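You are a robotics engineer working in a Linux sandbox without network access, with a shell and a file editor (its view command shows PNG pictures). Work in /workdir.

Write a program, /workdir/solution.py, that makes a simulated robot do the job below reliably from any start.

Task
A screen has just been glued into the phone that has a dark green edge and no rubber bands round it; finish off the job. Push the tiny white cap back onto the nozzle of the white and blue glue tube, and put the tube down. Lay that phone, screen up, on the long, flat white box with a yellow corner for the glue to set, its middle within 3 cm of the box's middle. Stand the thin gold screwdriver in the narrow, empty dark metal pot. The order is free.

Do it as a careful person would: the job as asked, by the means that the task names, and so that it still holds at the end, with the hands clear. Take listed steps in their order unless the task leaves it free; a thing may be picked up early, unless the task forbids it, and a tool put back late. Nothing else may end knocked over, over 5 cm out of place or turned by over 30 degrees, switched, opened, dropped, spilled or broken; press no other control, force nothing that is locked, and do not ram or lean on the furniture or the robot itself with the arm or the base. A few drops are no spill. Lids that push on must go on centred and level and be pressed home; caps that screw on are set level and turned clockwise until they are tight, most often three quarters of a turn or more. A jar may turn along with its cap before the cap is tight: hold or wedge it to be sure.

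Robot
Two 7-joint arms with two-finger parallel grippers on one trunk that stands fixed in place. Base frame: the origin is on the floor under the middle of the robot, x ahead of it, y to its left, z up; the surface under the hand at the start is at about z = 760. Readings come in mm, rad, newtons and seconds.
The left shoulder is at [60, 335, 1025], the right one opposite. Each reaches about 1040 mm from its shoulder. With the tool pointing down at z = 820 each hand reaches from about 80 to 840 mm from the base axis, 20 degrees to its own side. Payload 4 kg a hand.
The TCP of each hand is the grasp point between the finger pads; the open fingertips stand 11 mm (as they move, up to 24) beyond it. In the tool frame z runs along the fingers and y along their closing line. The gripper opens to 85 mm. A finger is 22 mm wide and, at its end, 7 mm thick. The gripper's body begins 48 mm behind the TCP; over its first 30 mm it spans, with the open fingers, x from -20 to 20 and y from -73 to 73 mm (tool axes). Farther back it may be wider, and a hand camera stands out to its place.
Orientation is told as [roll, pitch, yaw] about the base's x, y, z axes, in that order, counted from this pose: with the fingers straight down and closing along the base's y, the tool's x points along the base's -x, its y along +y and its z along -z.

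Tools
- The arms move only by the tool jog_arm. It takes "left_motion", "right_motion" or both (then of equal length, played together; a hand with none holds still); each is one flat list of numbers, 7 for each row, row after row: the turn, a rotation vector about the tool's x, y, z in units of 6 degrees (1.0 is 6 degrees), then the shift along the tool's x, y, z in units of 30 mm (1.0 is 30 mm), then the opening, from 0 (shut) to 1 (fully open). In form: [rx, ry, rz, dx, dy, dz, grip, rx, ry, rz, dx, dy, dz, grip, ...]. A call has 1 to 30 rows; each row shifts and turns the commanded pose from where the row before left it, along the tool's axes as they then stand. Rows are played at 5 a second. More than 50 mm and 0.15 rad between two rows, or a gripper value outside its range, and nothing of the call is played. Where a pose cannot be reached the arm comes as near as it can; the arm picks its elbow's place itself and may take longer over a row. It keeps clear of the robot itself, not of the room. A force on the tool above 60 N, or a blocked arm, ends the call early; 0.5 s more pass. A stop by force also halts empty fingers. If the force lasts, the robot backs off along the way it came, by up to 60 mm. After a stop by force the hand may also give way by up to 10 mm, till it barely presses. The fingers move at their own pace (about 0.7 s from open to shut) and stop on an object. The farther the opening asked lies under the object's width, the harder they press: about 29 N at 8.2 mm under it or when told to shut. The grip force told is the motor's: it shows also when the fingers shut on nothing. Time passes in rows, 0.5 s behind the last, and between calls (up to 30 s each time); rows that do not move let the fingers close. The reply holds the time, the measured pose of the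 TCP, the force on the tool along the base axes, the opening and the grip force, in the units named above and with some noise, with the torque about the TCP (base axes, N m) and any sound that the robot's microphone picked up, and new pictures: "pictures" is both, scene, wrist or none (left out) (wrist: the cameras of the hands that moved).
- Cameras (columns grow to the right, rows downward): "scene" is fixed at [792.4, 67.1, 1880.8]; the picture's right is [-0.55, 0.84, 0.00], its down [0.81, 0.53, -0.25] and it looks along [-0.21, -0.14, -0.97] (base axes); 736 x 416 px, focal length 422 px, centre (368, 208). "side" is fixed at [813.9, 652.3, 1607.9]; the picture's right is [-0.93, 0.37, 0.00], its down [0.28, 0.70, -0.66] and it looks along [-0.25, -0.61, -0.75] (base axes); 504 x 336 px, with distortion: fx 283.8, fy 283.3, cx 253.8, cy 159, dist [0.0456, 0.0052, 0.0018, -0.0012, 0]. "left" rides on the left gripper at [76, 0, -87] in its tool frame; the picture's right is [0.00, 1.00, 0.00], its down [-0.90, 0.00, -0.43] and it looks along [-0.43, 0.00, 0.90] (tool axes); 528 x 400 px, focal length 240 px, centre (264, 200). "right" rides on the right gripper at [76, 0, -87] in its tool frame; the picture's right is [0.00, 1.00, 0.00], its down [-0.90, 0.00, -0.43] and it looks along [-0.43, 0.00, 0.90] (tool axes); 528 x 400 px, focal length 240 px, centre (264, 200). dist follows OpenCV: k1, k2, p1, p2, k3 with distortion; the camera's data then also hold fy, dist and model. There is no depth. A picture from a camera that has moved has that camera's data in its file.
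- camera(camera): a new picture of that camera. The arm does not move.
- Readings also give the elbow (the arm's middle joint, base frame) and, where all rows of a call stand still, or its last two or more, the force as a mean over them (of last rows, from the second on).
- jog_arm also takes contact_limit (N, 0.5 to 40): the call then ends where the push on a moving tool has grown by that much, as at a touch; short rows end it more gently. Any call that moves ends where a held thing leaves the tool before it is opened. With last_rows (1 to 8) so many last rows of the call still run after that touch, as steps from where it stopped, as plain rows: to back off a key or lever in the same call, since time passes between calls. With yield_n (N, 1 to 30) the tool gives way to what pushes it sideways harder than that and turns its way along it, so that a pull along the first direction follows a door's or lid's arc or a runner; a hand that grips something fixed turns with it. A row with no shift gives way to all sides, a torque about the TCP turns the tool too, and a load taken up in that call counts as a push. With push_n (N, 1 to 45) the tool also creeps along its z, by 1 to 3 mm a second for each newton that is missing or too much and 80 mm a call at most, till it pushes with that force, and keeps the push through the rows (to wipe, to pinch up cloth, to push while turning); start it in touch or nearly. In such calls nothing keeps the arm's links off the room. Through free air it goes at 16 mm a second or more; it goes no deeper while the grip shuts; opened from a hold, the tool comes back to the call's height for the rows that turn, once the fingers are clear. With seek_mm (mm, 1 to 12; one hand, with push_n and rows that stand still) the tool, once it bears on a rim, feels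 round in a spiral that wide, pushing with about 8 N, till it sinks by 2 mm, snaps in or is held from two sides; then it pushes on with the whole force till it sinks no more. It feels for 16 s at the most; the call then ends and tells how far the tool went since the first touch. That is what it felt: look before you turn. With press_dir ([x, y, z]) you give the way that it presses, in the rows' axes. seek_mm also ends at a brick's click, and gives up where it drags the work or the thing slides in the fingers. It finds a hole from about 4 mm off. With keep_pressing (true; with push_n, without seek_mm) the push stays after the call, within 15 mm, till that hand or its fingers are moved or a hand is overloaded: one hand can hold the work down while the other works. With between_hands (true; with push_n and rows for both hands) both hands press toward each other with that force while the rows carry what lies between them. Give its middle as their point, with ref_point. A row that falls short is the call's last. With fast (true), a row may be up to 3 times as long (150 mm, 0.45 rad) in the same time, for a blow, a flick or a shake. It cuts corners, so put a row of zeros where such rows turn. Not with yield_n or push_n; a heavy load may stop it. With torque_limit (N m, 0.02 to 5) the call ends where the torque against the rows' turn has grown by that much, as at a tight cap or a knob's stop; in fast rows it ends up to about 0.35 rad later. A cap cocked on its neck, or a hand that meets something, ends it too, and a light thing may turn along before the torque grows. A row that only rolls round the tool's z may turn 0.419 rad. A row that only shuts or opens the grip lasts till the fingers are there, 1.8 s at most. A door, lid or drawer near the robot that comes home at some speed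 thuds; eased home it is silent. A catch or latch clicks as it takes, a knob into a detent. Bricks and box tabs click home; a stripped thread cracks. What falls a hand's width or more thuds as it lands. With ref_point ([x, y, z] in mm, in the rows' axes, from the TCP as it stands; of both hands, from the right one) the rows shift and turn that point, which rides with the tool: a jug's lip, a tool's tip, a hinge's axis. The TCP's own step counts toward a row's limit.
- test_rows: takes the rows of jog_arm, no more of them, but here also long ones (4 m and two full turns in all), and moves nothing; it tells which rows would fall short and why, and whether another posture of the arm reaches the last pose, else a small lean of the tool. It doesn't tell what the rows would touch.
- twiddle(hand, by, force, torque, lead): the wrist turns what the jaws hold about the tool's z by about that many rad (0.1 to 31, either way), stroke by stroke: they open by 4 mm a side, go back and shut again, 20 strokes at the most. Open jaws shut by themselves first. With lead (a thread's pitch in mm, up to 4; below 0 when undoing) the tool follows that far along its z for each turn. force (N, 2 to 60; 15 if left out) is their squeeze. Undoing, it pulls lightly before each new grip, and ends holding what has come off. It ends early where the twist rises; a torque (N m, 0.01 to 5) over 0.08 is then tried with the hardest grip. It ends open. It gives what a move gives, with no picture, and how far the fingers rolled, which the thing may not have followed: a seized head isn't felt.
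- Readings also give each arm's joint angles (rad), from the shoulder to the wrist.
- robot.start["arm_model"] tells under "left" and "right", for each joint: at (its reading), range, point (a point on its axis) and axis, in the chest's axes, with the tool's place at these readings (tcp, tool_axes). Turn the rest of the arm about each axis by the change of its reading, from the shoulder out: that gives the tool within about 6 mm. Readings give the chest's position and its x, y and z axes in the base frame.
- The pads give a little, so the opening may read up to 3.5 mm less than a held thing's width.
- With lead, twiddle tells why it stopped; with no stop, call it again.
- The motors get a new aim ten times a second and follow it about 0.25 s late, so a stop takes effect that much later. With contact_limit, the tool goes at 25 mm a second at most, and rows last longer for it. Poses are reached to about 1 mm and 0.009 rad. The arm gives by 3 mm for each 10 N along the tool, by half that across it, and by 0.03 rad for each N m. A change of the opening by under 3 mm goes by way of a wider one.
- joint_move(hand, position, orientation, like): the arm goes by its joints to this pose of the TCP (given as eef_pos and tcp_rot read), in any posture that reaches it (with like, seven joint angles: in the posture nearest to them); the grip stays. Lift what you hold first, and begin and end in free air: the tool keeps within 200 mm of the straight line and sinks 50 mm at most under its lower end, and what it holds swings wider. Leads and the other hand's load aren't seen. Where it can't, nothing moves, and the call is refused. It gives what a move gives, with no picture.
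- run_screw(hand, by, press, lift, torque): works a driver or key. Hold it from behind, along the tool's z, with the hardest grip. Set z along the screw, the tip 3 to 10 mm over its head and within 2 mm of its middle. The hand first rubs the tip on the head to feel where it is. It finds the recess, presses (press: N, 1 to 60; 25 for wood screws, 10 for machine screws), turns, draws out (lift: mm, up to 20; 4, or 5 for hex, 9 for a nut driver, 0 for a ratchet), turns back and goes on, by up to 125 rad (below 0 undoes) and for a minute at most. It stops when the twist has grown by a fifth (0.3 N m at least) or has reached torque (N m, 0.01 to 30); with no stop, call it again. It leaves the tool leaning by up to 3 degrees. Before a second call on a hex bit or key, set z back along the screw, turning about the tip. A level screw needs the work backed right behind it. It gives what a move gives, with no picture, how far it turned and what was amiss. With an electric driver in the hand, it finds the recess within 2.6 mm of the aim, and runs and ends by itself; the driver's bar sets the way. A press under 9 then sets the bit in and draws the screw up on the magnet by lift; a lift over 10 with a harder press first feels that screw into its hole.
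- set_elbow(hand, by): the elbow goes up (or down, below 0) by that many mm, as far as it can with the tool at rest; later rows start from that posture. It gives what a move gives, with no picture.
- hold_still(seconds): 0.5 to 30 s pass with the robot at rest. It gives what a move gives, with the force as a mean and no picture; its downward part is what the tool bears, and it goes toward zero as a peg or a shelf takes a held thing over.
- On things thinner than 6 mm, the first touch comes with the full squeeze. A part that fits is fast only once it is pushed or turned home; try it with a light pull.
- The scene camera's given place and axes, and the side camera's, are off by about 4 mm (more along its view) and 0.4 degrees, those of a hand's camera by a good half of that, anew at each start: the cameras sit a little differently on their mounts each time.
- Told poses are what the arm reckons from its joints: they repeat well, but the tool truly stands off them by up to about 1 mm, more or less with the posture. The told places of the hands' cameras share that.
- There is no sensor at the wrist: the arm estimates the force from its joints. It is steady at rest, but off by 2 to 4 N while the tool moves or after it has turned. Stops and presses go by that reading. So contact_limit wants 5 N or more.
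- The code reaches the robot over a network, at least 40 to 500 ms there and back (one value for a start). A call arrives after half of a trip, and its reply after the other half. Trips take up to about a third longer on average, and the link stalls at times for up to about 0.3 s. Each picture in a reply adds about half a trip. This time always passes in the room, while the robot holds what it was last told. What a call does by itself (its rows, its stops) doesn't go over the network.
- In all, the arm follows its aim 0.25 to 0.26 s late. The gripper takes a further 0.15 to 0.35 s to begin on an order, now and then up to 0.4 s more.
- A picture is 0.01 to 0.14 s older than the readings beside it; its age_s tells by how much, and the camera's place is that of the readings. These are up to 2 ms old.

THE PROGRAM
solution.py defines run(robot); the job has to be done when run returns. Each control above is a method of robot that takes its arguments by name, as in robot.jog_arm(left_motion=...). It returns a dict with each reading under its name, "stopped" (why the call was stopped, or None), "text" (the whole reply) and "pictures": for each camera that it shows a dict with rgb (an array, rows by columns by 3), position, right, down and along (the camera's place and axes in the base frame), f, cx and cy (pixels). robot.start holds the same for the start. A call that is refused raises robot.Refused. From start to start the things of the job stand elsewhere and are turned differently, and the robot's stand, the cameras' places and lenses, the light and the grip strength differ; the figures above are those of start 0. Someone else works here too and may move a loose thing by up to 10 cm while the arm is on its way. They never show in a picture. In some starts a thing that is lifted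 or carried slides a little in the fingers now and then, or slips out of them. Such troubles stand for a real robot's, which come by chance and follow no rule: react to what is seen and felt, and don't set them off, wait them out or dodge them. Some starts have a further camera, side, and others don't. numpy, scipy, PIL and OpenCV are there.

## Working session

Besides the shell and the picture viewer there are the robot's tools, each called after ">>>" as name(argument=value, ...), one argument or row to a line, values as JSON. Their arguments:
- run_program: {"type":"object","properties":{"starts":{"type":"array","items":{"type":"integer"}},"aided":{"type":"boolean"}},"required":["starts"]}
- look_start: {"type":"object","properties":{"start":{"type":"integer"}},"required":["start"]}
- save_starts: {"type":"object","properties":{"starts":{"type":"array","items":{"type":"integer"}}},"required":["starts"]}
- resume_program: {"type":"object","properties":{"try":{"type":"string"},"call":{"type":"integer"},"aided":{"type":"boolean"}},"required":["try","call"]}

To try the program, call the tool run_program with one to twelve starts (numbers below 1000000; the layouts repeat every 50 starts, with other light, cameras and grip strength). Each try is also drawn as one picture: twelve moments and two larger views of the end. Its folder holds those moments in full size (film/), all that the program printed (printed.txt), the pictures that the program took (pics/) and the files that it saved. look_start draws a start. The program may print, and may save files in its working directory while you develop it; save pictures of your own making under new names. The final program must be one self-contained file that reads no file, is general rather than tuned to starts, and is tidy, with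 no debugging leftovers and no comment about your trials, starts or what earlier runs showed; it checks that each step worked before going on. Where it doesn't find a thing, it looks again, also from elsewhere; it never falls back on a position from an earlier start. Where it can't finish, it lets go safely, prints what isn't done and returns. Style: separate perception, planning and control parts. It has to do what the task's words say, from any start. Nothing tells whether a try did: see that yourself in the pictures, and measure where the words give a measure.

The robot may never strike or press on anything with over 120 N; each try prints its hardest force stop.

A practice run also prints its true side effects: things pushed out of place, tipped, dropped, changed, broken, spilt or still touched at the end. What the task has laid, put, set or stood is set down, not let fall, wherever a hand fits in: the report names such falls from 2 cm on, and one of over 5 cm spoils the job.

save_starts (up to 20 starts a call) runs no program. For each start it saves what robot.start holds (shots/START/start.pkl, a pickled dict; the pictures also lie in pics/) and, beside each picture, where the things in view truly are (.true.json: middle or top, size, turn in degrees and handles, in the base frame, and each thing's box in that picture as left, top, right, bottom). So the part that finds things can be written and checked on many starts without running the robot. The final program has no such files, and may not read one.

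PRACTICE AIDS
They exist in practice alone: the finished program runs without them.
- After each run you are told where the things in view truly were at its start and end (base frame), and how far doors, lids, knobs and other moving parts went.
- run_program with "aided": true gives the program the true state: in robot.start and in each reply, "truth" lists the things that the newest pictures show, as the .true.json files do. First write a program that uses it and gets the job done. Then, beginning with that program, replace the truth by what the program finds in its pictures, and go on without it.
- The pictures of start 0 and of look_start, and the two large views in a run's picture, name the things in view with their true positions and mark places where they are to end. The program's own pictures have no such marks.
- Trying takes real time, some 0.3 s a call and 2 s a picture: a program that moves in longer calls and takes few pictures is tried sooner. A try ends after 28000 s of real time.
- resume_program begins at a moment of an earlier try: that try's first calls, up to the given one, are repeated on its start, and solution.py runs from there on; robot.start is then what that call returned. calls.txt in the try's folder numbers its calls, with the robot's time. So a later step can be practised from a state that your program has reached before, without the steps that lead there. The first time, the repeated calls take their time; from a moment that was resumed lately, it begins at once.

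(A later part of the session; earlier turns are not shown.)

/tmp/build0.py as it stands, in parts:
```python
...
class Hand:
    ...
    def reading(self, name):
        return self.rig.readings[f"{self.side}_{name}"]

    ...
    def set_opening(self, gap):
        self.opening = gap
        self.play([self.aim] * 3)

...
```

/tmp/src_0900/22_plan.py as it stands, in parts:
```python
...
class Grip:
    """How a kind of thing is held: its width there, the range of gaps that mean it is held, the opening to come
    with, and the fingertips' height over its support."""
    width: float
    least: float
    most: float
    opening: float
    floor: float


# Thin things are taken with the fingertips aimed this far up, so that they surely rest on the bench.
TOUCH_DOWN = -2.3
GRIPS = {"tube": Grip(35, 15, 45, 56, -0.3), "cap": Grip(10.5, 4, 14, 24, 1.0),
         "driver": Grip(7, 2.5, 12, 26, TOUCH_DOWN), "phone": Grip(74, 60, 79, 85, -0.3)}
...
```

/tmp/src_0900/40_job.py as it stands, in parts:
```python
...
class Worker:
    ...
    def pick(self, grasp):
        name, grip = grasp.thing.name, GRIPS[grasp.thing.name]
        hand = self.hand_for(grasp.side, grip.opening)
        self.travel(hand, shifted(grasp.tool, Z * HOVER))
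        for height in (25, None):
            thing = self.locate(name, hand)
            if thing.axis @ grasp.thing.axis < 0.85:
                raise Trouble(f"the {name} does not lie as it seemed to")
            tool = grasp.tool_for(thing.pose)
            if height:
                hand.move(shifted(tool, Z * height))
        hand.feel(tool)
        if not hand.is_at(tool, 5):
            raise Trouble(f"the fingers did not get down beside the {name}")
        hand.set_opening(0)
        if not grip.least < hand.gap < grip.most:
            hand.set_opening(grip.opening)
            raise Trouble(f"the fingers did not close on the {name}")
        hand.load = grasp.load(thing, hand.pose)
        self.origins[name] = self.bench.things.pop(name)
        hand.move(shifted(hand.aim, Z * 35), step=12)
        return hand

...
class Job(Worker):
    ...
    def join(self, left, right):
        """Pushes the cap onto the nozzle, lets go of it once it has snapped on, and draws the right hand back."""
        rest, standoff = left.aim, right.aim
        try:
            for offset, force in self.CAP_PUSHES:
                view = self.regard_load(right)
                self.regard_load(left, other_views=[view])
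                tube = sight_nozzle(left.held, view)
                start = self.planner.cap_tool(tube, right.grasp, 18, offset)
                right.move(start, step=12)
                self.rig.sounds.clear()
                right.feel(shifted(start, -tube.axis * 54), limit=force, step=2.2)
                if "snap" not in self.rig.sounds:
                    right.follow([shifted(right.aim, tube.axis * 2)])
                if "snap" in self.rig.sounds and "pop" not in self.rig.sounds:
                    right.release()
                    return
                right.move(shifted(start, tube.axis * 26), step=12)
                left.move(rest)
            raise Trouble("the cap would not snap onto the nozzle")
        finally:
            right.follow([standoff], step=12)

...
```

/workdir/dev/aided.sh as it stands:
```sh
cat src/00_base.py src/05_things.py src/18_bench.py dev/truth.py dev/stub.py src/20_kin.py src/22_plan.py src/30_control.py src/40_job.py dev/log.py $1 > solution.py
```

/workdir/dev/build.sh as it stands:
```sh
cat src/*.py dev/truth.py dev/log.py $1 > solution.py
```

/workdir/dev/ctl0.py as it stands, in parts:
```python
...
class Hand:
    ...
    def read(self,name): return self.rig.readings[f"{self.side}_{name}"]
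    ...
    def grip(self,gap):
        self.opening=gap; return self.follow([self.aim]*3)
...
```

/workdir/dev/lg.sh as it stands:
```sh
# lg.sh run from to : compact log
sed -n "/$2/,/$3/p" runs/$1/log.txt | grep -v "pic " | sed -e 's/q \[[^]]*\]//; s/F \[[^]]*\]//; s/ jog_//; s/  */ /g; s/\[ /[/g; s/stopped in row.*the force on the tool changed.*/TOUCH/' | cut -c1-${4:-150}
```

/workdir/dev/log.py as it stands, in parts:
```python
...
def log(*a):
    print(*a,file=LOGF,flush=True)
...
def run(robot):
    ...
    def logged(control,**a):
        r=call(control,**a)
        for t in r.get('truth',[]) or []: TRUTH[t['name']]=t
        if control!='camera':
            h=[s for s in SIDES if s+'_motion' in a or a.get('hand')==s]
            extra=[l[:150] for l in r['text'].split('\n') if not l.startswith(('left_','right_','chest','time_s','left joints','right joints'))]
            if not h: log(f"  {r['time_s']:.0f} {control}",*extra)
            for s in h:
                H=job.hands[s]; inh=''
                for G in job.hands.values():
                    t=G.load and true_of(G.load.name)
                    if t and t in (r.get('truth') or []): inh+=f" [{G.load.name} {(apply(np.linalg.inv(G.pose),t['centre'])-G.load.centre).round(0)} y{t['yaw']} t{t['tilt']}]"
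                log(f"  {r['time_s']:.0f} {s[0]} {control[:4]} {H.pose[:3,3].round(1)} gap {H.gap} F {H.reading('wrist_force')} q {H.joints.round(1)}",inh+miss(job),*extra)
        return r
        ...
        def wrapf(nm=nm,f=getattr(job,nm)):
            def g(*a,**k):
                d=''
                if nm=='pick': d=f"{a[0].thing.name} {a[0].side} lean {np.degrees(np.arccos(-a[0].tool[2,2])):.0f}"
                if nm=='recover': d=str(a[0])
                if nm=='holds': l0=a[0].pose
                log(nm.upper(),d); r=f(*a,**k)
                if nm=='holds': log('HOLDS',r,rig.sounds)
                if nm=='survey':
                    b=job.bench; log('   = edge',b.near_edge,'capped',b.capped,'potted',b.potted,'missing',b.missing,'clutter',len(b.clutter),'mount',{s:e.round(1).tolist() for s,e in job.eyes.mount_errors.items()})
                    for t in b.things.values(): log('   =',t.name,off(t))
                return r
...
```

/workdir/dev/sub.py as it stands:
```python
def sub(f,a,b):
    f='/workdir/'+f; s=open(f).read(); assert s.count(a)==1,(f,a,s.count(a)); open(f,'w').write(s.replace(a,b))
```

```bash
cd /workdir; cat dev/h3.py; python3 - <<'E'
exec(open('dev/sub.py').read())
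sub('src/22_plan.py','''    with, and the fingertips' height over its support."""''','''    with, the fingertips' height over its support, and the opening that is asked while it is carried."""''')
sub('src/22_plan.py','''    floor: float

''','''    floor: float
    squeeze: float = 0.0

''')
sub('src/22_plan.py','''GRIPS = {"tube": Grip(35, 15, 45, 56, -0.3), "cap": Grip(10.5, 4, 14, 24, 1.0),''','''# The cap is carried lightly: a hard squeeze would shoot such a cone far away if it slipped.
GRIPS = {"tube": Grip(35, 15, 45, 56, -0.3), "cap": Grip(10.5, 9.7, 14, 24, 1.0, squeeze=8.7),''')
sub('src/40_job.py','''        hand.set_opening(0)
        if not grip.least''','''        hand.set_opening(grip.squeeze)
        if not grip.least''')
sub('src/40_job.py','''                self.rig.sounds.clear()
''','''                right.set_opening(0)
                self.rig.sounds.clear()
''')
sub('dev/log.py','''gap {H.gap} F''','''gap {H.gap} g{H.reading('grip_force')} F''')
sub('dev/log.py','''np.arccos(-a[0].tool[2,2])''','''np.arccos(min(1,-a[0].tool[2,2]))''')
E
sh dev/build.sh dev/h3.py
```

```text
def hook(job):
    ct=job.cap_tube; job.TRIES=2
    def cap_tube():
        ct(); raise ValueError('stop')
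    job.cap_tube=cap_tube
    def stop(): raise ValueError('stop')
    job.stand_driver=stop
```

>>> run_program(
  starts=[69,78,8,23,27,10,6,58],
  aided=true,
)

```text
start 69: the program ran to its end; ended at 126 s after 50 calls; force stops 0; side effects: none; picture: runs/029_start69/film.png
truly, at the start (base frame, mm): glue tube middle [699.0, -111.0, 768.0], turned -90.0 degrees; green phone middle [726.0, 16.0, 764.0], turned -90.0 degrees; screen box middle [682.0, 257.0, 769.0], turned -87.0 degrees; pentalobe screwdriver middle [816.0, -148.0, 764.0], turned 6.0 degrees; steel pot middle [593.0, -106.0, 795.0], turned -59.0 degrees; watch display middle [670.0, -330.0, 764.0], turned -90.0 degrees; glue cap middle [680.0, -200.0, 769.0], turned -90.0 degrees
truly, at the end (base frame, mm): glue tube middle [700.0, -110.0, 768.0], turned -91.0 degrees; green phone middle [726.0, 16.0, 764.0], turned -90.0 degrees; screen box middle [682.0, 257.0, 769.0], turned -87.0 degrees; pentalobe screwdriver middle [816.0, -148.0, 764.0], turned 6.0 degrees; steel pot middle [593.0, -106.0, 795.0], turned -59.0 degrees; watch display middle [670.0, -330.0, 764.0], turned -90.0 degrees; phone pouch middle [987.0, -320.0, 767.0], turned -87.0 degrees; board brush middle [700.0, -550.0, 766.0], turned 0.0 degrees; solder sucker plunger middle [968.0, -384.0, 772.0], slid to -0.0 (shut 0.0, open 24.0); used tissue middle [1076.0, -185.0, 766.0], its own corners [[1077.0, -142.0, 765.0], [1037.0, -203.0, 760.0], [1084.0, -223.0, 773.0], [1112.0, -173.0, 777.0]], 93% lying open; soldering iron cord middle [1016.0, -366.0, 794.0]; charging port board middle [1074.0, -275.0, 766.0], turned -14.0 degrees; chip card middle [1105.0, -279.0, 801.0], turned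 -20.0 degrees; flux tin lid middle [1135.0, -162.0, 776.0], turned -90.0 degrees; flux tin lid middle [1139.0, -156.0, 793.0], turned -90.0 degrees; flux tin middle [1135.0, -162.0, 767.0], turned -90.0 degrees
truly, parts that move: solder sucker plunger slides from 0 (shut) to 24 (open) mm: -0 at the start, -0 to -0 on the way, -0 at the end
CRASH ValueError('stop')

start 78: the program ran to its end; ended at 135 s after 52 calls; force stops 0; side effects: none; picture: runs/029_start78/film.png
truly, at the start (base frame, mm): glue tube middle [650.0, -111.0, 768.0], turned -90.0 degrees; green phone middle [613.0, 8.0, 764.0], turned -90.0 degrees; screen box middle [692.0, 446.0, 769.0], turned -163.0 degrees; pentalobe screwdriver middle [569.0, 148.0, 764.0], turned -119.0 degrees; steel pot middle [762.0, -123.0, 795.0], turned -147.0 degrees; glue cap middle [630.0, -200.0, 769.0], turned -90.0 degrees; watch display middle [620.0, -330.0, 764.0], turned -90.0 degrees
truly, at the end (base frame, mm): glue tube middle [651.0, -130.0, 768.0], turned -92.0 degrees; green phone middle [613.0, 8.0, 764.0], turned -90.0 degrees; screen box middle [692.0, 446.0, 769.0], turned -163.0 degrees; pentalobe screwdriver middle [569.0, 148.0, 764.0], turned -119.0 degrees; steel pot middle [762.0, -123.0, 795.0], turned -147.0 degrees; glue cap middle [592.0, -129.0, 774.0], turned -93.0 degrees; watch display middle [620.0, -330.0, 764.0], turned -90.0 degrees; board brush middle [650.0, -549.0, 766.0], turned 0.0 degrees; phone pouch middle [937.0, -320.0, 767.0], turned -87.0 degrees; solder sucker plunger middle [918.0, -384.0, 772.0], slid to -0.0 (shut 0.0, open 24.0); used tissue middle [1026.0, -185.0, 766.0], its own corners [[1027.0, -142.0, 765.0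], [987.0, -203.0, 760.0], [1034.0, -223.0, 773.0], [1062.0, -173.0, 777.0]], 93% lying open; soldering iron cord middle [966.0, -366.0, 794.0]; charging port board middle [1024.0, -274.0, 766.0], turned -14.0 degrees; connector board middle [703.0, -659.0, 766.0], turned -6.0 degrees; camera parts box middle [700.0, -675.0, 772.0], turned -10.0 degrees; chip card middle [1055.0, -279.0, 801.0], turned -20.0 degrees
truly, parts that move: solder sucker plunger slides from 0 (shut) to 24 (open) mm: -0 at the start, -0 to -0 on the way, -0 at the end
CRASH ValueError('stop')

start 8: the program ran to its end; ended at 148 s after 53 calls; force stops 0; side effects: none; picture: runs/029_start8/film.png
truly, at the start (base frame, mm): glue tube middle [650.0, -61.0, 768.0], turned -90.0 degrees; green phone middle [754.0, 295.0, 764.0], turned -90.0 degrees; screen box middle [593.0, 412.0, 769.0], turned -80.0 degrees; pentalobe screwdriver middle [558.0, 97.0, 764.0], turned -74.0 degrees; steel pot middle [749.0, -45.0, 795.0], turned 81.0 degrees; glue cap middle [630.0, -150.0, 769.0], turned -90.0 degrees; watch display middle [620.0, -280.0, 764.0], turned -90.0 degrees
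truly, at the end (base frame, mm): glue tube middle [650.0, -61.0, 768.0], turned -91.0 degrees; green phone middle [754.0, 295.0, 764.0], turned -90.0 degrees; screen box middle [593.0, 412.0, 769.0], turned -80.0 degrees; pentalobe screwdriver middle [558.0, 97.0, 764.0], turned -74.0 degrees; steel pot middle [749.0, -45.0, 795.0], turned 81.0 degrees; glue cap middle [591.0, -60.0, 774.0], turned -92.0 degrees; watch display middle [620.0, -280.0, 764.0], turned -90.0 degrees; board brush middle [650.0, -500.0, 766.0], turned 0.0 degrees; phone pouch middle [937.0, -270.0, 767.0], turned -87.0 degrees; solder sucker plunger middle [918.0, -334.0, 772.0], slid to -0.0 (shut 0.0, open 24.0); used tissue middle [1026.0, -135.0, 766.0], its own corners [[1027.0, -92.0, 765.0], [987.0, -153.0, 760.0], [1034.0, -173.0, 773.0], [1062.0, -123.0, 777.0]], 93% lying open; camera parts box middle [700.0, -625.0, 772.0], turned -10.0 degrees; soldering iron cord middle [966.0, -316.0, 794.0]; charging port board middle [1024.0, -224.0, 766.0], turned -14.0 degrees; chip card middle [1055.0, -229.0, 801.0], turned -20.0 degrees; flux tin lid middle [1085.0, -112.0, 776.0], turned -90.0 degrees
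truly, parts that move: solder sucker plunger slides from 0 (shut) to 24 (open) mm: -0 at the start, -0 to -0 on the way, -0 at the end
CRASH ValueError('stop')

start 23: the program ran to its end; ended at 134 s after 51 calls; force stops 0; side effects: none; picture: runs/029_start23/film.png
truly, at the start (base frame, mm): glue tube middle [749.0, -111.0, 768.0], turned -90.0 degrees; green phone middle [848.0, 32.0, 764.0], turned -90.0 degrees; screen box middle [710.0, 456.0, 769.0], turned -173.0 degrees; pentalobe screwdriver middle [865.0, -119.0, 764.0], turned 7.0 degrees; steel pot middle [701.0, -402.0, 795.0], turned 105.0 degrees
truly, at the end (base frame, mm): glue tube middle [749.0, -109.0, 768.0], turned -92.0 degrees; green phone middle [848.0, 32.0, 764.0], turned -90.0 degrees; screen box middle [710.0, 456.0, 769.0], turned -173.0 degrees; pentalobe screwdriver middle [865.0, -119.0, 764.0], turned 7.0 degrees; steel pot middle [701.0, -402.0, 795.0], turned 105.0 degrees; watch display middle [720.0, -330.0, 764.0], turned -90.0 degrees; phone pouch middle [1037.0, -320.0, 767.0], turned -87.0 degrees; solder sucker plunger middle [1018.0, -384.0, 772.0], slid to -0.0 (shut 0.0, open 24.0); used tissue middle [1126.0, -185.0, 766.0], its own corners [[1127.0, -142.0, 765.0], [1087.0, -203.0, 760.0], [1134.0, -223.0, 773.0], [1162.0, -173.0, 777.0]], 93% lying open; soldering iron cord middle [1066.0, -366.0, 794.0]; board brush middle [750.0, -550.0, 766.0], turned 0.0 degrees; charging port board middle [1124.0, -275.0, 766.0], turned -14.0 degrees; chip card middle [1155.0, -279.0, 801.0], turned -20.0 degrees; flux tin lid middle [1185.0, -162.0, 776.0], turned -90.0 degrees; flux tin lid middle [1189.0, -156.0, 793.0], turned -90.0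 degrees; flux tin middle [1185.0, -162.0, 767.0], turned -90.0 degrees
truly, parts that move: solder sucker plunger slides from 0 (shut) to 24 (open) mm: -0 at the start, -0 to -0 on the way, -0 at the end
CRASH ValueError('stop')

start 27: the program ran to its end; ended at 113 s after 49 calls; force stops 0; side effects: none; picture: runs/029_start27/film.png
truly, at the start (base frame, mm): glue tube middle [750.0, -111.0, 768.0], turned -90.0 degrees; green phone middle [877.0, 79.0, 764.0], turned -90.0 degrees; screen box middle [812.0, 423.0, 769.0], turned -71.0 degrees; pentalobe screwdriver middle [742.0, 25.0, 764.0], turned -90.0 degrees; steel pot middle [662.0, -390.0, 795.0], turned 77.0 degrees
truly, at the end (base frame, mm): glue tube middle [750.0, -111.0, 768.0], turned -92.0 degrees; green phone middle [877.0, 79.0, 764.0], turned -90.0 degrees; screen box middle [812.0, 423.0, 769.0], turned -71.0 degrees; pentalobe screwdriver middle [742.0, 25.0, 764.0], turned -90.0 degrees; steel pot middle [662.0, -390.0, 795.0], turned 77.0 degrees; watch display middle [720.0, -330.0, 764.0], turned -90.0 degrees; phone pouch middle [1037.0, -320.0, 767.0], turned -87.0 degrees; solder sucker plunger middle [1018.0, -384.0, 772.0], slid to -0.0 (shut 0.0, open 24.0); used tissue middle [1126.0, -185.0, 766.0], its own corners [[1127.0, -142.0, 765.0], [1087.0, -203.0, 760.0], [1134.0, -223.0, 773.0], [1162.0, -173.0, 777.0]], 93% lying open; soldering iron cord middle [1066.0, -366.0, 794.0]; board brush middle [750.0, -549.0, 766.0], turned 0.0 degrees; charging port board middle [1124.0, -274.0, 766.0], turned -14.0 degrees; chip card middle [1155.0, -279.0, 801.0], turned -20.0 degrees; flux tin lid middle [1185.0, -162.0, 776.0], turned -90.0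 degrees; flux tin lid middle [1189.0, -156.0, 793.0], turned -90.0 degrees
truly, parts that move: booster volt dial turns from 0 (shut) to 270 (open) degrees: 0 at the start, 0 to 0 on the way, 0 at the end; solder sucker plunger slides from 0 (shut) to 24 (open) mm: -0 at the start, -0 to -0 on the way, -0 at the end
CRASH ValueError('stop')

start 10: the program ran to its end; ended at 122 s after 51 calls; force stops 0; side effects: none; picture: runs/029_start10/film.png
truly, at the start (base frame, mm): glue tube middle [649.0, -161.0, 768.0], turned -90.0 degrees; green phone middle [777.0, 117.0, 764.0], turned -90.0 degrees; screen box middle [708.0, 303.0, 769.0], turned 4.0 degrees; pentalobe screwdriver middle [558.0, 81.0, 764.0], turned -173.0 degrees; steel pot middle [539.0, -342.0, 795.0], turned 60.0 degrees; glue cap middle [630.0, -250.0, 769.0], turned -90.0 degrees; watch display middle [620.0, -380.0, 764.0], turned -90.0 degrees
truly, at the end (base frame, mm): glue tube middle [650.0, -160.0, 768.0], turned -91.0 degrees; green phone middle [777.0, 117.0, 764.0], turned -90.0 degrees; screen box middle [708.0, 303.0, 769.0], turned 4.0 degrees; pentalobe screwdriver middle [558.0, 81.0, 764.0], turned -173.0 degrees; steel pot middle [539.0, -342.0, 795.0], turned 60.0 degrees; glue cap middle [590.0, -160.0, 774.0], turned -93.0 degrees; watch display middle [620.0, -380.0, 764.0], turned -90.0 degrees; board brush middle [650.0, -600.0, 766.0], turned 0.0 degrees; phone pouch middle [937.0, -370.0, 767.0], turned -87.0 degrees; solder sucker plunger middle [918.0, -434.0, 772.0], slid to -0.0 (shut 0.0, open 24.0); used tissue middle [1026.0, -235.0, 766.0], its own corners [[1027.0, -192.0, 765.0], [987.0, -253.0, 760.0], [1034.0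, -273.0, 773.0], [1062.0, -223.0, 777.0]], 93% lying open; soldering iron cord middle [966.0, -416.0, 794.0]; flux tin lid middle [1089.0, -206.0, 793.0], turned -90.0 degrees; connector board middle [703.0, -710.0, 766.0], turned -6.0 degrees
truly, parts that move: booster volt dial turns from 0 (shut) to 270 (open) degrees: 0 at the start, 0 to 0 on the way, 0 at the end; solder sucker plunger slides from 0 (shut) to 24 (open) mm: -0 at the start, -0 to -0 on the way, -0 at the end
CRASH ValueError('stop')

start 6: the program ran to its end; ended at 123 s after 51 calls; force stops 0; side effects: none; picture: runs/029_start6/film.png
truly, at the start (base frame, mm): glue tube middle [649.0, -161.0, 768.0], turned -90.0 degrees; green phone middle [765.0, 26.0, 764.0], turned -90.0 degrees; screen box middle [668.0, 247.0, 769.0], turned 42.0 degrees; pentalobe screwdriver middle [642.0, -56.0, 764.0], turned 165.0 degrees; steel pot middle [778.0, -483.0, 795.0], turned 4.0 degrees; glue cap middle [630.0, -250.0, 769.0], turned -90.0 degrees; watch display middle [620.0, -380.0, 764.0], turned -90.0 degrees
truly, at the end (base frame, mm): glue tube middle [649.0, -161.0, 768.0], turned -91.0 degrees; green phone middle [765.0, 26.0, 764.0], turned -90.0 degrees; screen box middle [668.0, 247.0, 769.0], turned 42.0 degrees; pentalobe screwdriver middle [642.0, -56.0, 764.0], turned 165.0 degrees; steel pot middle [778.0, -483.0, 795.0], turned 4.0 degrees; glue cap middle [589.0, -161.0, 774.0], turned -93.0 degrees; watch display middle [620.0, -380.0, 764.0], turned -90.0 degrees; board brush middle [650.0, -600.0, 766.0], turned 0.0 degrees; phone pouch middle [937.0, -370.0, 767.0], turned -87.0 degrees; solder sucker plunger middle [918.0, -434.0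, 772.0], slid to -0.0 (shut 0.0, open 24.0); soldering iron cord middle [966.0, -416.0, 794.0]; connector board middle [703.0, -710.0, 766.0], turned -6.0 degrees
truly, parts that move: booster volt dial turns from 0 (shut) to 270 (open) degrees: 0 at the start, 0 to 0 on the way, 0 at the end; solder sucker plunger slides from 0 (shut) to 24 (open) mm: -0 at the start, -0 to -0 on the way, -0 at the end
CRASH ValueError('stop')

start 58: the program ran to its end; ended at 196 s after 81 calls; force stops 0; side effects: none; picture: runs/029_start58/film.png
truly, at the start (base frame, mm): glue tube middle [650.0, -61.0, 768.0], turned -90.0 degrees; green phone middle [754.0, 295.0, 764.0], turned -90.0 degrees; screen box middle [593.0, 412.0, 769.0], turned -80.0 degrees; pentalobe screwdriver middle [558.0, 97.0, 764.0], turned -74.0 degrees; steel pot middle [749.0, -45.0, 795.0], turned 81.0 degrees; glue cap middle [630.0, -150.0, 769.0], turned -90.0 degrees; watch display middle [620.0, -280.0, 764.0], turned -90.0 degrees
truly, at the end (base frame, mm): glue tube middle [651.0, -58.0, 768.0], turned -92.0 degrees; green phone middle [754.0, 295.0, 764.0], turned -90.0 degrees; screen box middle [593.0, 412.0, 769.0], turned -80.0 degrees; pentalobe screwdriver middle [558.0, 97.0, 764.0], turned -74.0 degrees; steel pot middle [749.0, -45.0, 795.0], turned 81.0 degrees; glue cap middle [592.0, -55.0, 774.0], turned -93.0 degrees; watch display middle [620.0, -280.0, 764.0], turned -90.0 degrees; phone pouch middle [937.0, -270.0, 767.0], turned -87.0 degrees; solder sucker plunger middle [918.0, -334.0, 772.0], slid to -0.0 (shut 0.0, open 24.0); used tissue middle [1026.0, -135.0, 766.0], its own corners [[1027.0, -92.0, 765.0], [987.0, -153.0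, 760.0], [1034.0, -173.0, 773.0], [1062.0, -123.0, 777.0]], 93% lying open; soldering iron cord middle [966.0, -316.0, 794.0]; charging port board middle [1024.0, -224.0, 766.0], turned -14.0 degrees; chip card middle [1055.0, -229.0, 801.0], turned -20.0 degrees
truly, parts that move: solder sucker plunger slides from 0 (shut) to 24 (open) mm: -0 at the start, -0 to -0 on the way, -0 at the end
Trying again: the tube is not in the fingers.
CRASH ValueError('stop')
```

```bash
cd /workdir; for s in 69 78 8 27; do echo == $s; sh dev/lg.sh 029_start$s "^PICK cap" ^PUT 190 | grep "^ [0-9]* r" | sed 's/\[tube [^]]*\][^]]*\]//' | sed -n 4,12p; done; grep -c "Trying" runs/029*/printed.txt
```

```text
== 69
 77 r [680.4 -200.2 785.4] gap 10.8 g8.3 
 79 r [680.4 -200. 821. ] gap 10.8 g7.8  [cap [0. 0. -0.] y-90.0 t1]
 82 r [658.2 -124.4 871.6] gap 10.8 g8.9  [cap [0. -0. -0.] y-90.0 t34]
 85 r [631.8 -34.8 865.1] gap 10.8 g8.3  [cap [0. 0. 1.] y-89.0 t75] MISS [-0.3 -10.2 48.1] ang 5
 88 r [661.5 -33.7 856.4] gap 10.8 g7.8  [cap [-0. 0. 1.] y-89.0 t74] MISS [-1.3 -8.1 16.9] ang 5
 89 r [661.8 -34.7 856.8] gap 10.8 g35.6  [cap [-0. 0. 1.] y-89.0 t74] MISS [-0.8 -6.9 15.1] ang 5
 93 r [684.2 -32.6 850.3] gap 10.8 g35.6  [cap [0. -0. 1.] y-88.0 t74] MISS [0.2 -5.5 -0.4] ang 4 heard: snap TOUCH
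 95 r [684.3 -34.2 850.4] gap 24.0 g0.1 
 97 r [631.8 -35.9 865. ] gap 24.0 g0.0 
== 78
 82 r [630.9 -200.8 785.7] gap 10.8 g5.2 
 84 r [631. -201.1 820.9] gap 10.8 g5.0  [cap [-1. -1. 0.] y-90.0 t0]
 87 r [625.5 -173.6 851.6] gap 10.8 g5.4  [cap [-1. -1. -0.] y-65.0 t30]
 90 r [620.9 -147.1 883.1] gap 10.8 g4.7  [cap [-0. -1. 1.] y-36.0 t61] MISS [0.1 -7.5 49.2] ang 9
 96 r set_ [620.7 -146.7 883. ] gap 10.4 g5.1  [cap [-1. -1. 2.] y-34.0 t60] MISS [-0.6 -8.1 47.9] ang 7 right hand out of reach, approached as far as the arm can
 99 r [636. -123.9 866.2] gap 10.4 g5.0  [cap [-1. -1. 3.] y-34.0 t59] MISS [-1.4 -4.3 15.9] ang 7
 101 r set_ [636.3 -124.1 866.5] gap 10.4 g5.2  [cap [-1. -1. 3.] y-33.0 t58] MISS [-1.5 -4.4 15.8] ang 7 right hand out of reach, approached as far as the arm c
 103 r [636.1 -124.1 866.3] gap 10.4 g42.3  [cap [-1. -1. 3.] y-34.0 t58] MISS [-1.5 -4.3 15.9] ang 8
 108 r [648.6 -103. 852.1] gap 10.4 g41.6  [cap [-0. -1. 3.] y-34.0 t59] MISS [-0.1 -2.1 -0.2] ang 8 heard: snap TOUCH
== 8
 88 r [629.8 -150.1 785.3] gap 10.9 g21.4 
 90 r [629.7 -150.3 820.3] gap 10.9 g21.3  [cap [1. -0. 1.] y-90.0 t5]
 93 r [637. -135.3 823.8] gap 10.9 g21.3  [cap [1. -0. 1.] y-66.0 t24]
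 96 r [644.7 -121.3 826.3] gap 10.9 g21.2  [cap [0. -0. 1.] y-39.0 t49] MISS [-12.6 11.7 67.2] ang 42
 102 r set_ [644.7 -120.9 826.2] gap 10.9 g20.9  [cap [0. -0. 1.] y-38.0 t49] MISS [-12.3 12.6 67.1] ang 41 right hand out of reach, approached as far as the arm 
 104 r [651.9 -107.9 829.6] gap 10.9 g20.7  [cap [1. 0. 2.] y-4.0 t75] MISS [3.8 4.2 48.8] ang 2
 108 r [652.2 -78.1 819.7] gap 10.9 g20.2  [cap [0. -0. 1.] y-5.0 t75] MISS [1.2 3.9 17.3] ang 3
 110 r [652.2 -78.2 819.8] gap 10.9 g44.1  [cap [0. -0. 0.] y-5.0 t75] MISS [1. 4. 18.3] ang 3
 116 r [653.5 -51.1 811.5] gap 10.9 g44.3  [cap [1. 0. 0.] y-5.0 t75] MISS [0.7 2.4 0.6] ang 4 heard: snap TOUCH
== 27
 75 r [730.8 -199.3 785.1] gap 10.9 g6.5 
 77 r [731.4 -199.1 820.1] gap 10.9 g6.3  [cap [-1. 1. -0.] y-90.0 t1]
 79 r [713.4 -133.5 852. ] gap 10.9 g6.4  [cap [-0. 1. 1.] y-75.0 t30]
 82 r [696.8 -68.1 883.1] gap 10.9 g6.3  [cap [-0. 0. 1.] y-61.0 t60] MISS [-1.4 -15.7 50.1] ang 10
 84 r [722.2 -54. 866.4] gap 10.9 g5.9  [cap [-1. -0. 1.] y-61.0 t60] MISS [-1.6 -10.3 17.2] ang 10
 85 r [722.3 -53.6 866.8] gap 10.9 g34.6  [cap [-0. -1. 1.] y-61.0 t59] MISS [-0.7 -11.2 17.1] ang 10
 90 r [742.9 -39.6 853.6] gap 10.9 g34.1  [cap [-1. -0. 1.] y-60.0 t60] MISS [0.3 -7.7 -0.6] ang 10 heard: snap TOUCH
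 91 r [743.6 -41.6 852.8] gap 24.3 g0.1 
 94 r [698. -69.6 881.8] gap 24.3 g0.0 
runs/029_start10/printed.txt:0
runs/029_start23/printed.txt:0
runs/029_start27/printed.txt:0
runs/029_start58/printed.txt:1
runs/029_start6/printed.txt:0
runs/029_start69/printed.txt:0
runs/029_start78/printed.txt:0
runs/029_start8/printed.txt:0
```

```bash
cd /workdir; wc -l dev/tm.py dev/tj.py dev/tk.py dev/mock.py; head -30 dev/tj.py | cut -c1-200; echo ...; head -50 dev/mock.py | cut -c1-200; sh dev/build.sh
```

```text
   24 dev/tm.py
   29 dev/tj.py
   30 dev/tk.py
   63 dev/mock.py
  146 total
"""join test: tj.py runs"""
exec(open('/workdir/dev/pe.py').read())
np.set_printoptions(precision=1,suppress=True,linewidth=200)
ims=[];N=[]
def tr(v,name): return [x for x in v.p['truth'].values() if NAMES.get(x['name'])==name][0]
def tax(t,b,sg):
    y,ti=np.radians([t['yaw'],t['tilt']])
    return max([heading(y+s*np.pi/2)*np.sin(ti)+sg*Z*np.cos(ti) for s in (1,-1)],key=lambda a:a@b)
for r in sys.argv[1].split(','):
  fs=sorted(glob.glob('runs/'+r+'/*.pkl')); cap0=tube0=None
  for k,f in enumerate(fs):
    if 'check' in f: cap0=tube0=None
    if not ('regard_loadcap' in f or 'regard_pair_right' in f): continue
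    v=getview(f); H=v.p['hands']; R=v.tool[:3,:3]
    if cap0 is None: cap0=H['right'][2][1].copy(); cap0[:3,:3]=cap0[:3,:3] if 'OLD' not in os.environ or abs(cap0[2,0])>.7 else cap0[:3,:3]@turn(Y,np.radians(6))
    cap=Thing('cap',v.tool@cap0,SIZES['cap']); fd=find_held(cap,v.tool,[v]); q=NOTES[-1][2]; t=tr(v,'cap')
    def err(th,t,sg,L): return (th.centre+th.axis*L-np.array(t['centre'])-tax(t,th.axis,sg)*L)@R
    line=f"{v.name[:6]} cap {err(cap,t,-1,9)} -> {err(fd,t,-1,9)} q {q:.2f}"; cap0=np.linalg.inv(v.tool)@fd.pose
    img=crop(v,world(fd),4,(200,240),[world(cap)])
    if k+1<len(fs) and ('loadtube' in fs[k+1] or 'pair_left' in fs[k+1]):
        w=getview(fs[k+1]); t=tr(w,'tube')
        if tube0 is None: tube0=H['left'][2][1]
        tube=Thing('tube',w.tool@tube0,SIZES['tube'])
        one=find_held(tube,w.tool,[w]); q1=NOTES[-1][2]
        two=find_held(tube,w.tool,[w,v.without([fd])]); q2=NOTES[-1][2]; tube0=np.linalg.inv(w.tool)@two.pose
        line+=f" | tube {err(tube,t,1,51)} one {err(one,t,1,51)} {q1:.2f} two {err(two,t,1,51)} {q2:.2f}"
        ims+=[crop(v,world(two)[1:],3,(300,400),[world(fd)]),crop(w,world(two),1.6,(300,400))]; N+=[v.name[:6]]*2
    print(line)
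mont(ims[:16],'/tmp/a.png',4,1,N)
...
"""Kinematic mock for logic tests of the aided (stub) build: python3 dev/mock.py start [slip name,...]"""
import sys,os,pickle,numpy as np
sys.path.insert(0,'/workdir'); import solution as S
from solution import *
class Mock:
    class Refused(Exception): pass
    def __init__(self,s,slips=(),seed=0):
        self.start=pickle.load(open(f'/workdir/shots/{s}/start.pkl','rb')); lst,o=start_truth(s)
        self.th,_=true_things(lst); self.extra=[t for t in lst if t['name']=='watch display']
        rig=Rig(self); self.kin=rig.kinematics; self.pose={s:h.pose for s,h in rig.hands.items()}; self.gap={s:85. for s in SIDES}
        self.held={s:None for s in SIDES}; self.t=0; self.capped=False; self.slips=list(slips); self.rng=np.random.default_rng(seed); self.n=0
        self.start['truth']=self.truth()
    def truth(self):
        inv={v:k for k,v in NAMES.items()}; out=list(self.extra)
        for n,t in self.th.items():
            off={'tube':90,'driver':-180,'cap':-90}.get(n,0)
            out.append(dict(name=inv[n],centre=t.centre.tolist(),yaw=round(np.degrees(t.yaw)+off),tilt=0 if (n!='cap' or t.upright) else 97))
        return out
    def reply(self,stopped=None,heard=None):
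        self.t+=2; self.n+=1
        for s in SIDES:
            if self.held[s]: self.th[self.held[s].name]=self.held[s].at(self.pose[s]@self.held[s].pose)
        if self.capped and not self.held['right']: self.th['cap']=self.th['cap'].at(cap_seat(self.th['tube'].pose))
        r=dict(time_s=self.t,stopped=stopped,text='',truth=self.truth())
        if heard: r['heard']=heard
        for s in SIDES:
            q,m=self.kin[s].solve(self.pose[s])
            if m[0]<-0.1: print('  unreachable',s,self.pose[s][:3,3].round())
            r.update({s+'_eef_pos':self.pose[s][:3,3].tolist(),s+'_tcp_rot':Rotation.from_matrix(self.pose[s][:3,:3]@TOOL_DOWN).as_euler('xyz').tolist(),s+'_finger_gap':self.gap[s],s+'_joint angles':q
        return r
    def camera(self,camera): return dict(pictures={camera:dict(rgb=np.zeros((2,2,3),np.uint8))},truth=self.truth())
    def hold_still(self,seconds): return self.reply()
    def joint_move(self,hand,position,orientation,like):
        self.pose[hand]=frame(position,Rotation.from_euler('xyz',orientation).as_matrix()@TOOL_DOWN); return self.reply()
    def jog_arm(self,pictures,left_motion=None,right_motion=None,contact_limit=None):
        s='left' if left_motion else 'right'; rows=np.array(left_motion or right_motion).reshape(-1,7); assert len(rows)<=30
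        for r in rows:
            assert np.linalg.norm(r[3:6])*30<=50 and np.linalg.norm(r[:3])*np.radians(6)<=0.15,r
            step=frame(r[3:6]*30,Rotation.from_rotvec(r[:3]*np.radians(6)).as_matrix()); old=self.pose[s]; self.pose[s]=old@step
            h=self.held[s]
            if h:
                w=h.at(self.pose[s]@h.pose)
                if self.slips and self.slips[0]==h.name and w.centre[2]>800 and self.rng.random()<0.05 and not (h.name=='cap' and self.capped):
                    self.slips.pop(0); self.held[s]=None; self.gap[s]=0; sp={'cap':45,'driver':25}.get(h.name,8)
                    self.th[h.name]=Thing.lying(h.name,w.centre+self.rng.normal(0,sp,3),w.yaw+self.rng.normal(0,sp/20)); print('  slip',h.name,self.th[h.name].centre.round(),round(np.degrees(self.th[h
                if h.name=='cap' and self.held['left']:
                    if self.capped: self.pose['left']=shifted(self.pose['left'],(self.pose[s]-old)[:3,3])
                    elif np.linalg.norm(w.centre-cap_seat(self.th['tube'].pose)[:3,3])<4.2: self.capped=True; return self.reply('force','snap')
            if not h and self.gap[s]==0:
                tip=apply(self.pose[s],[-11,0,24]); way=(self.pose[s]-old)[:3,3]
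```

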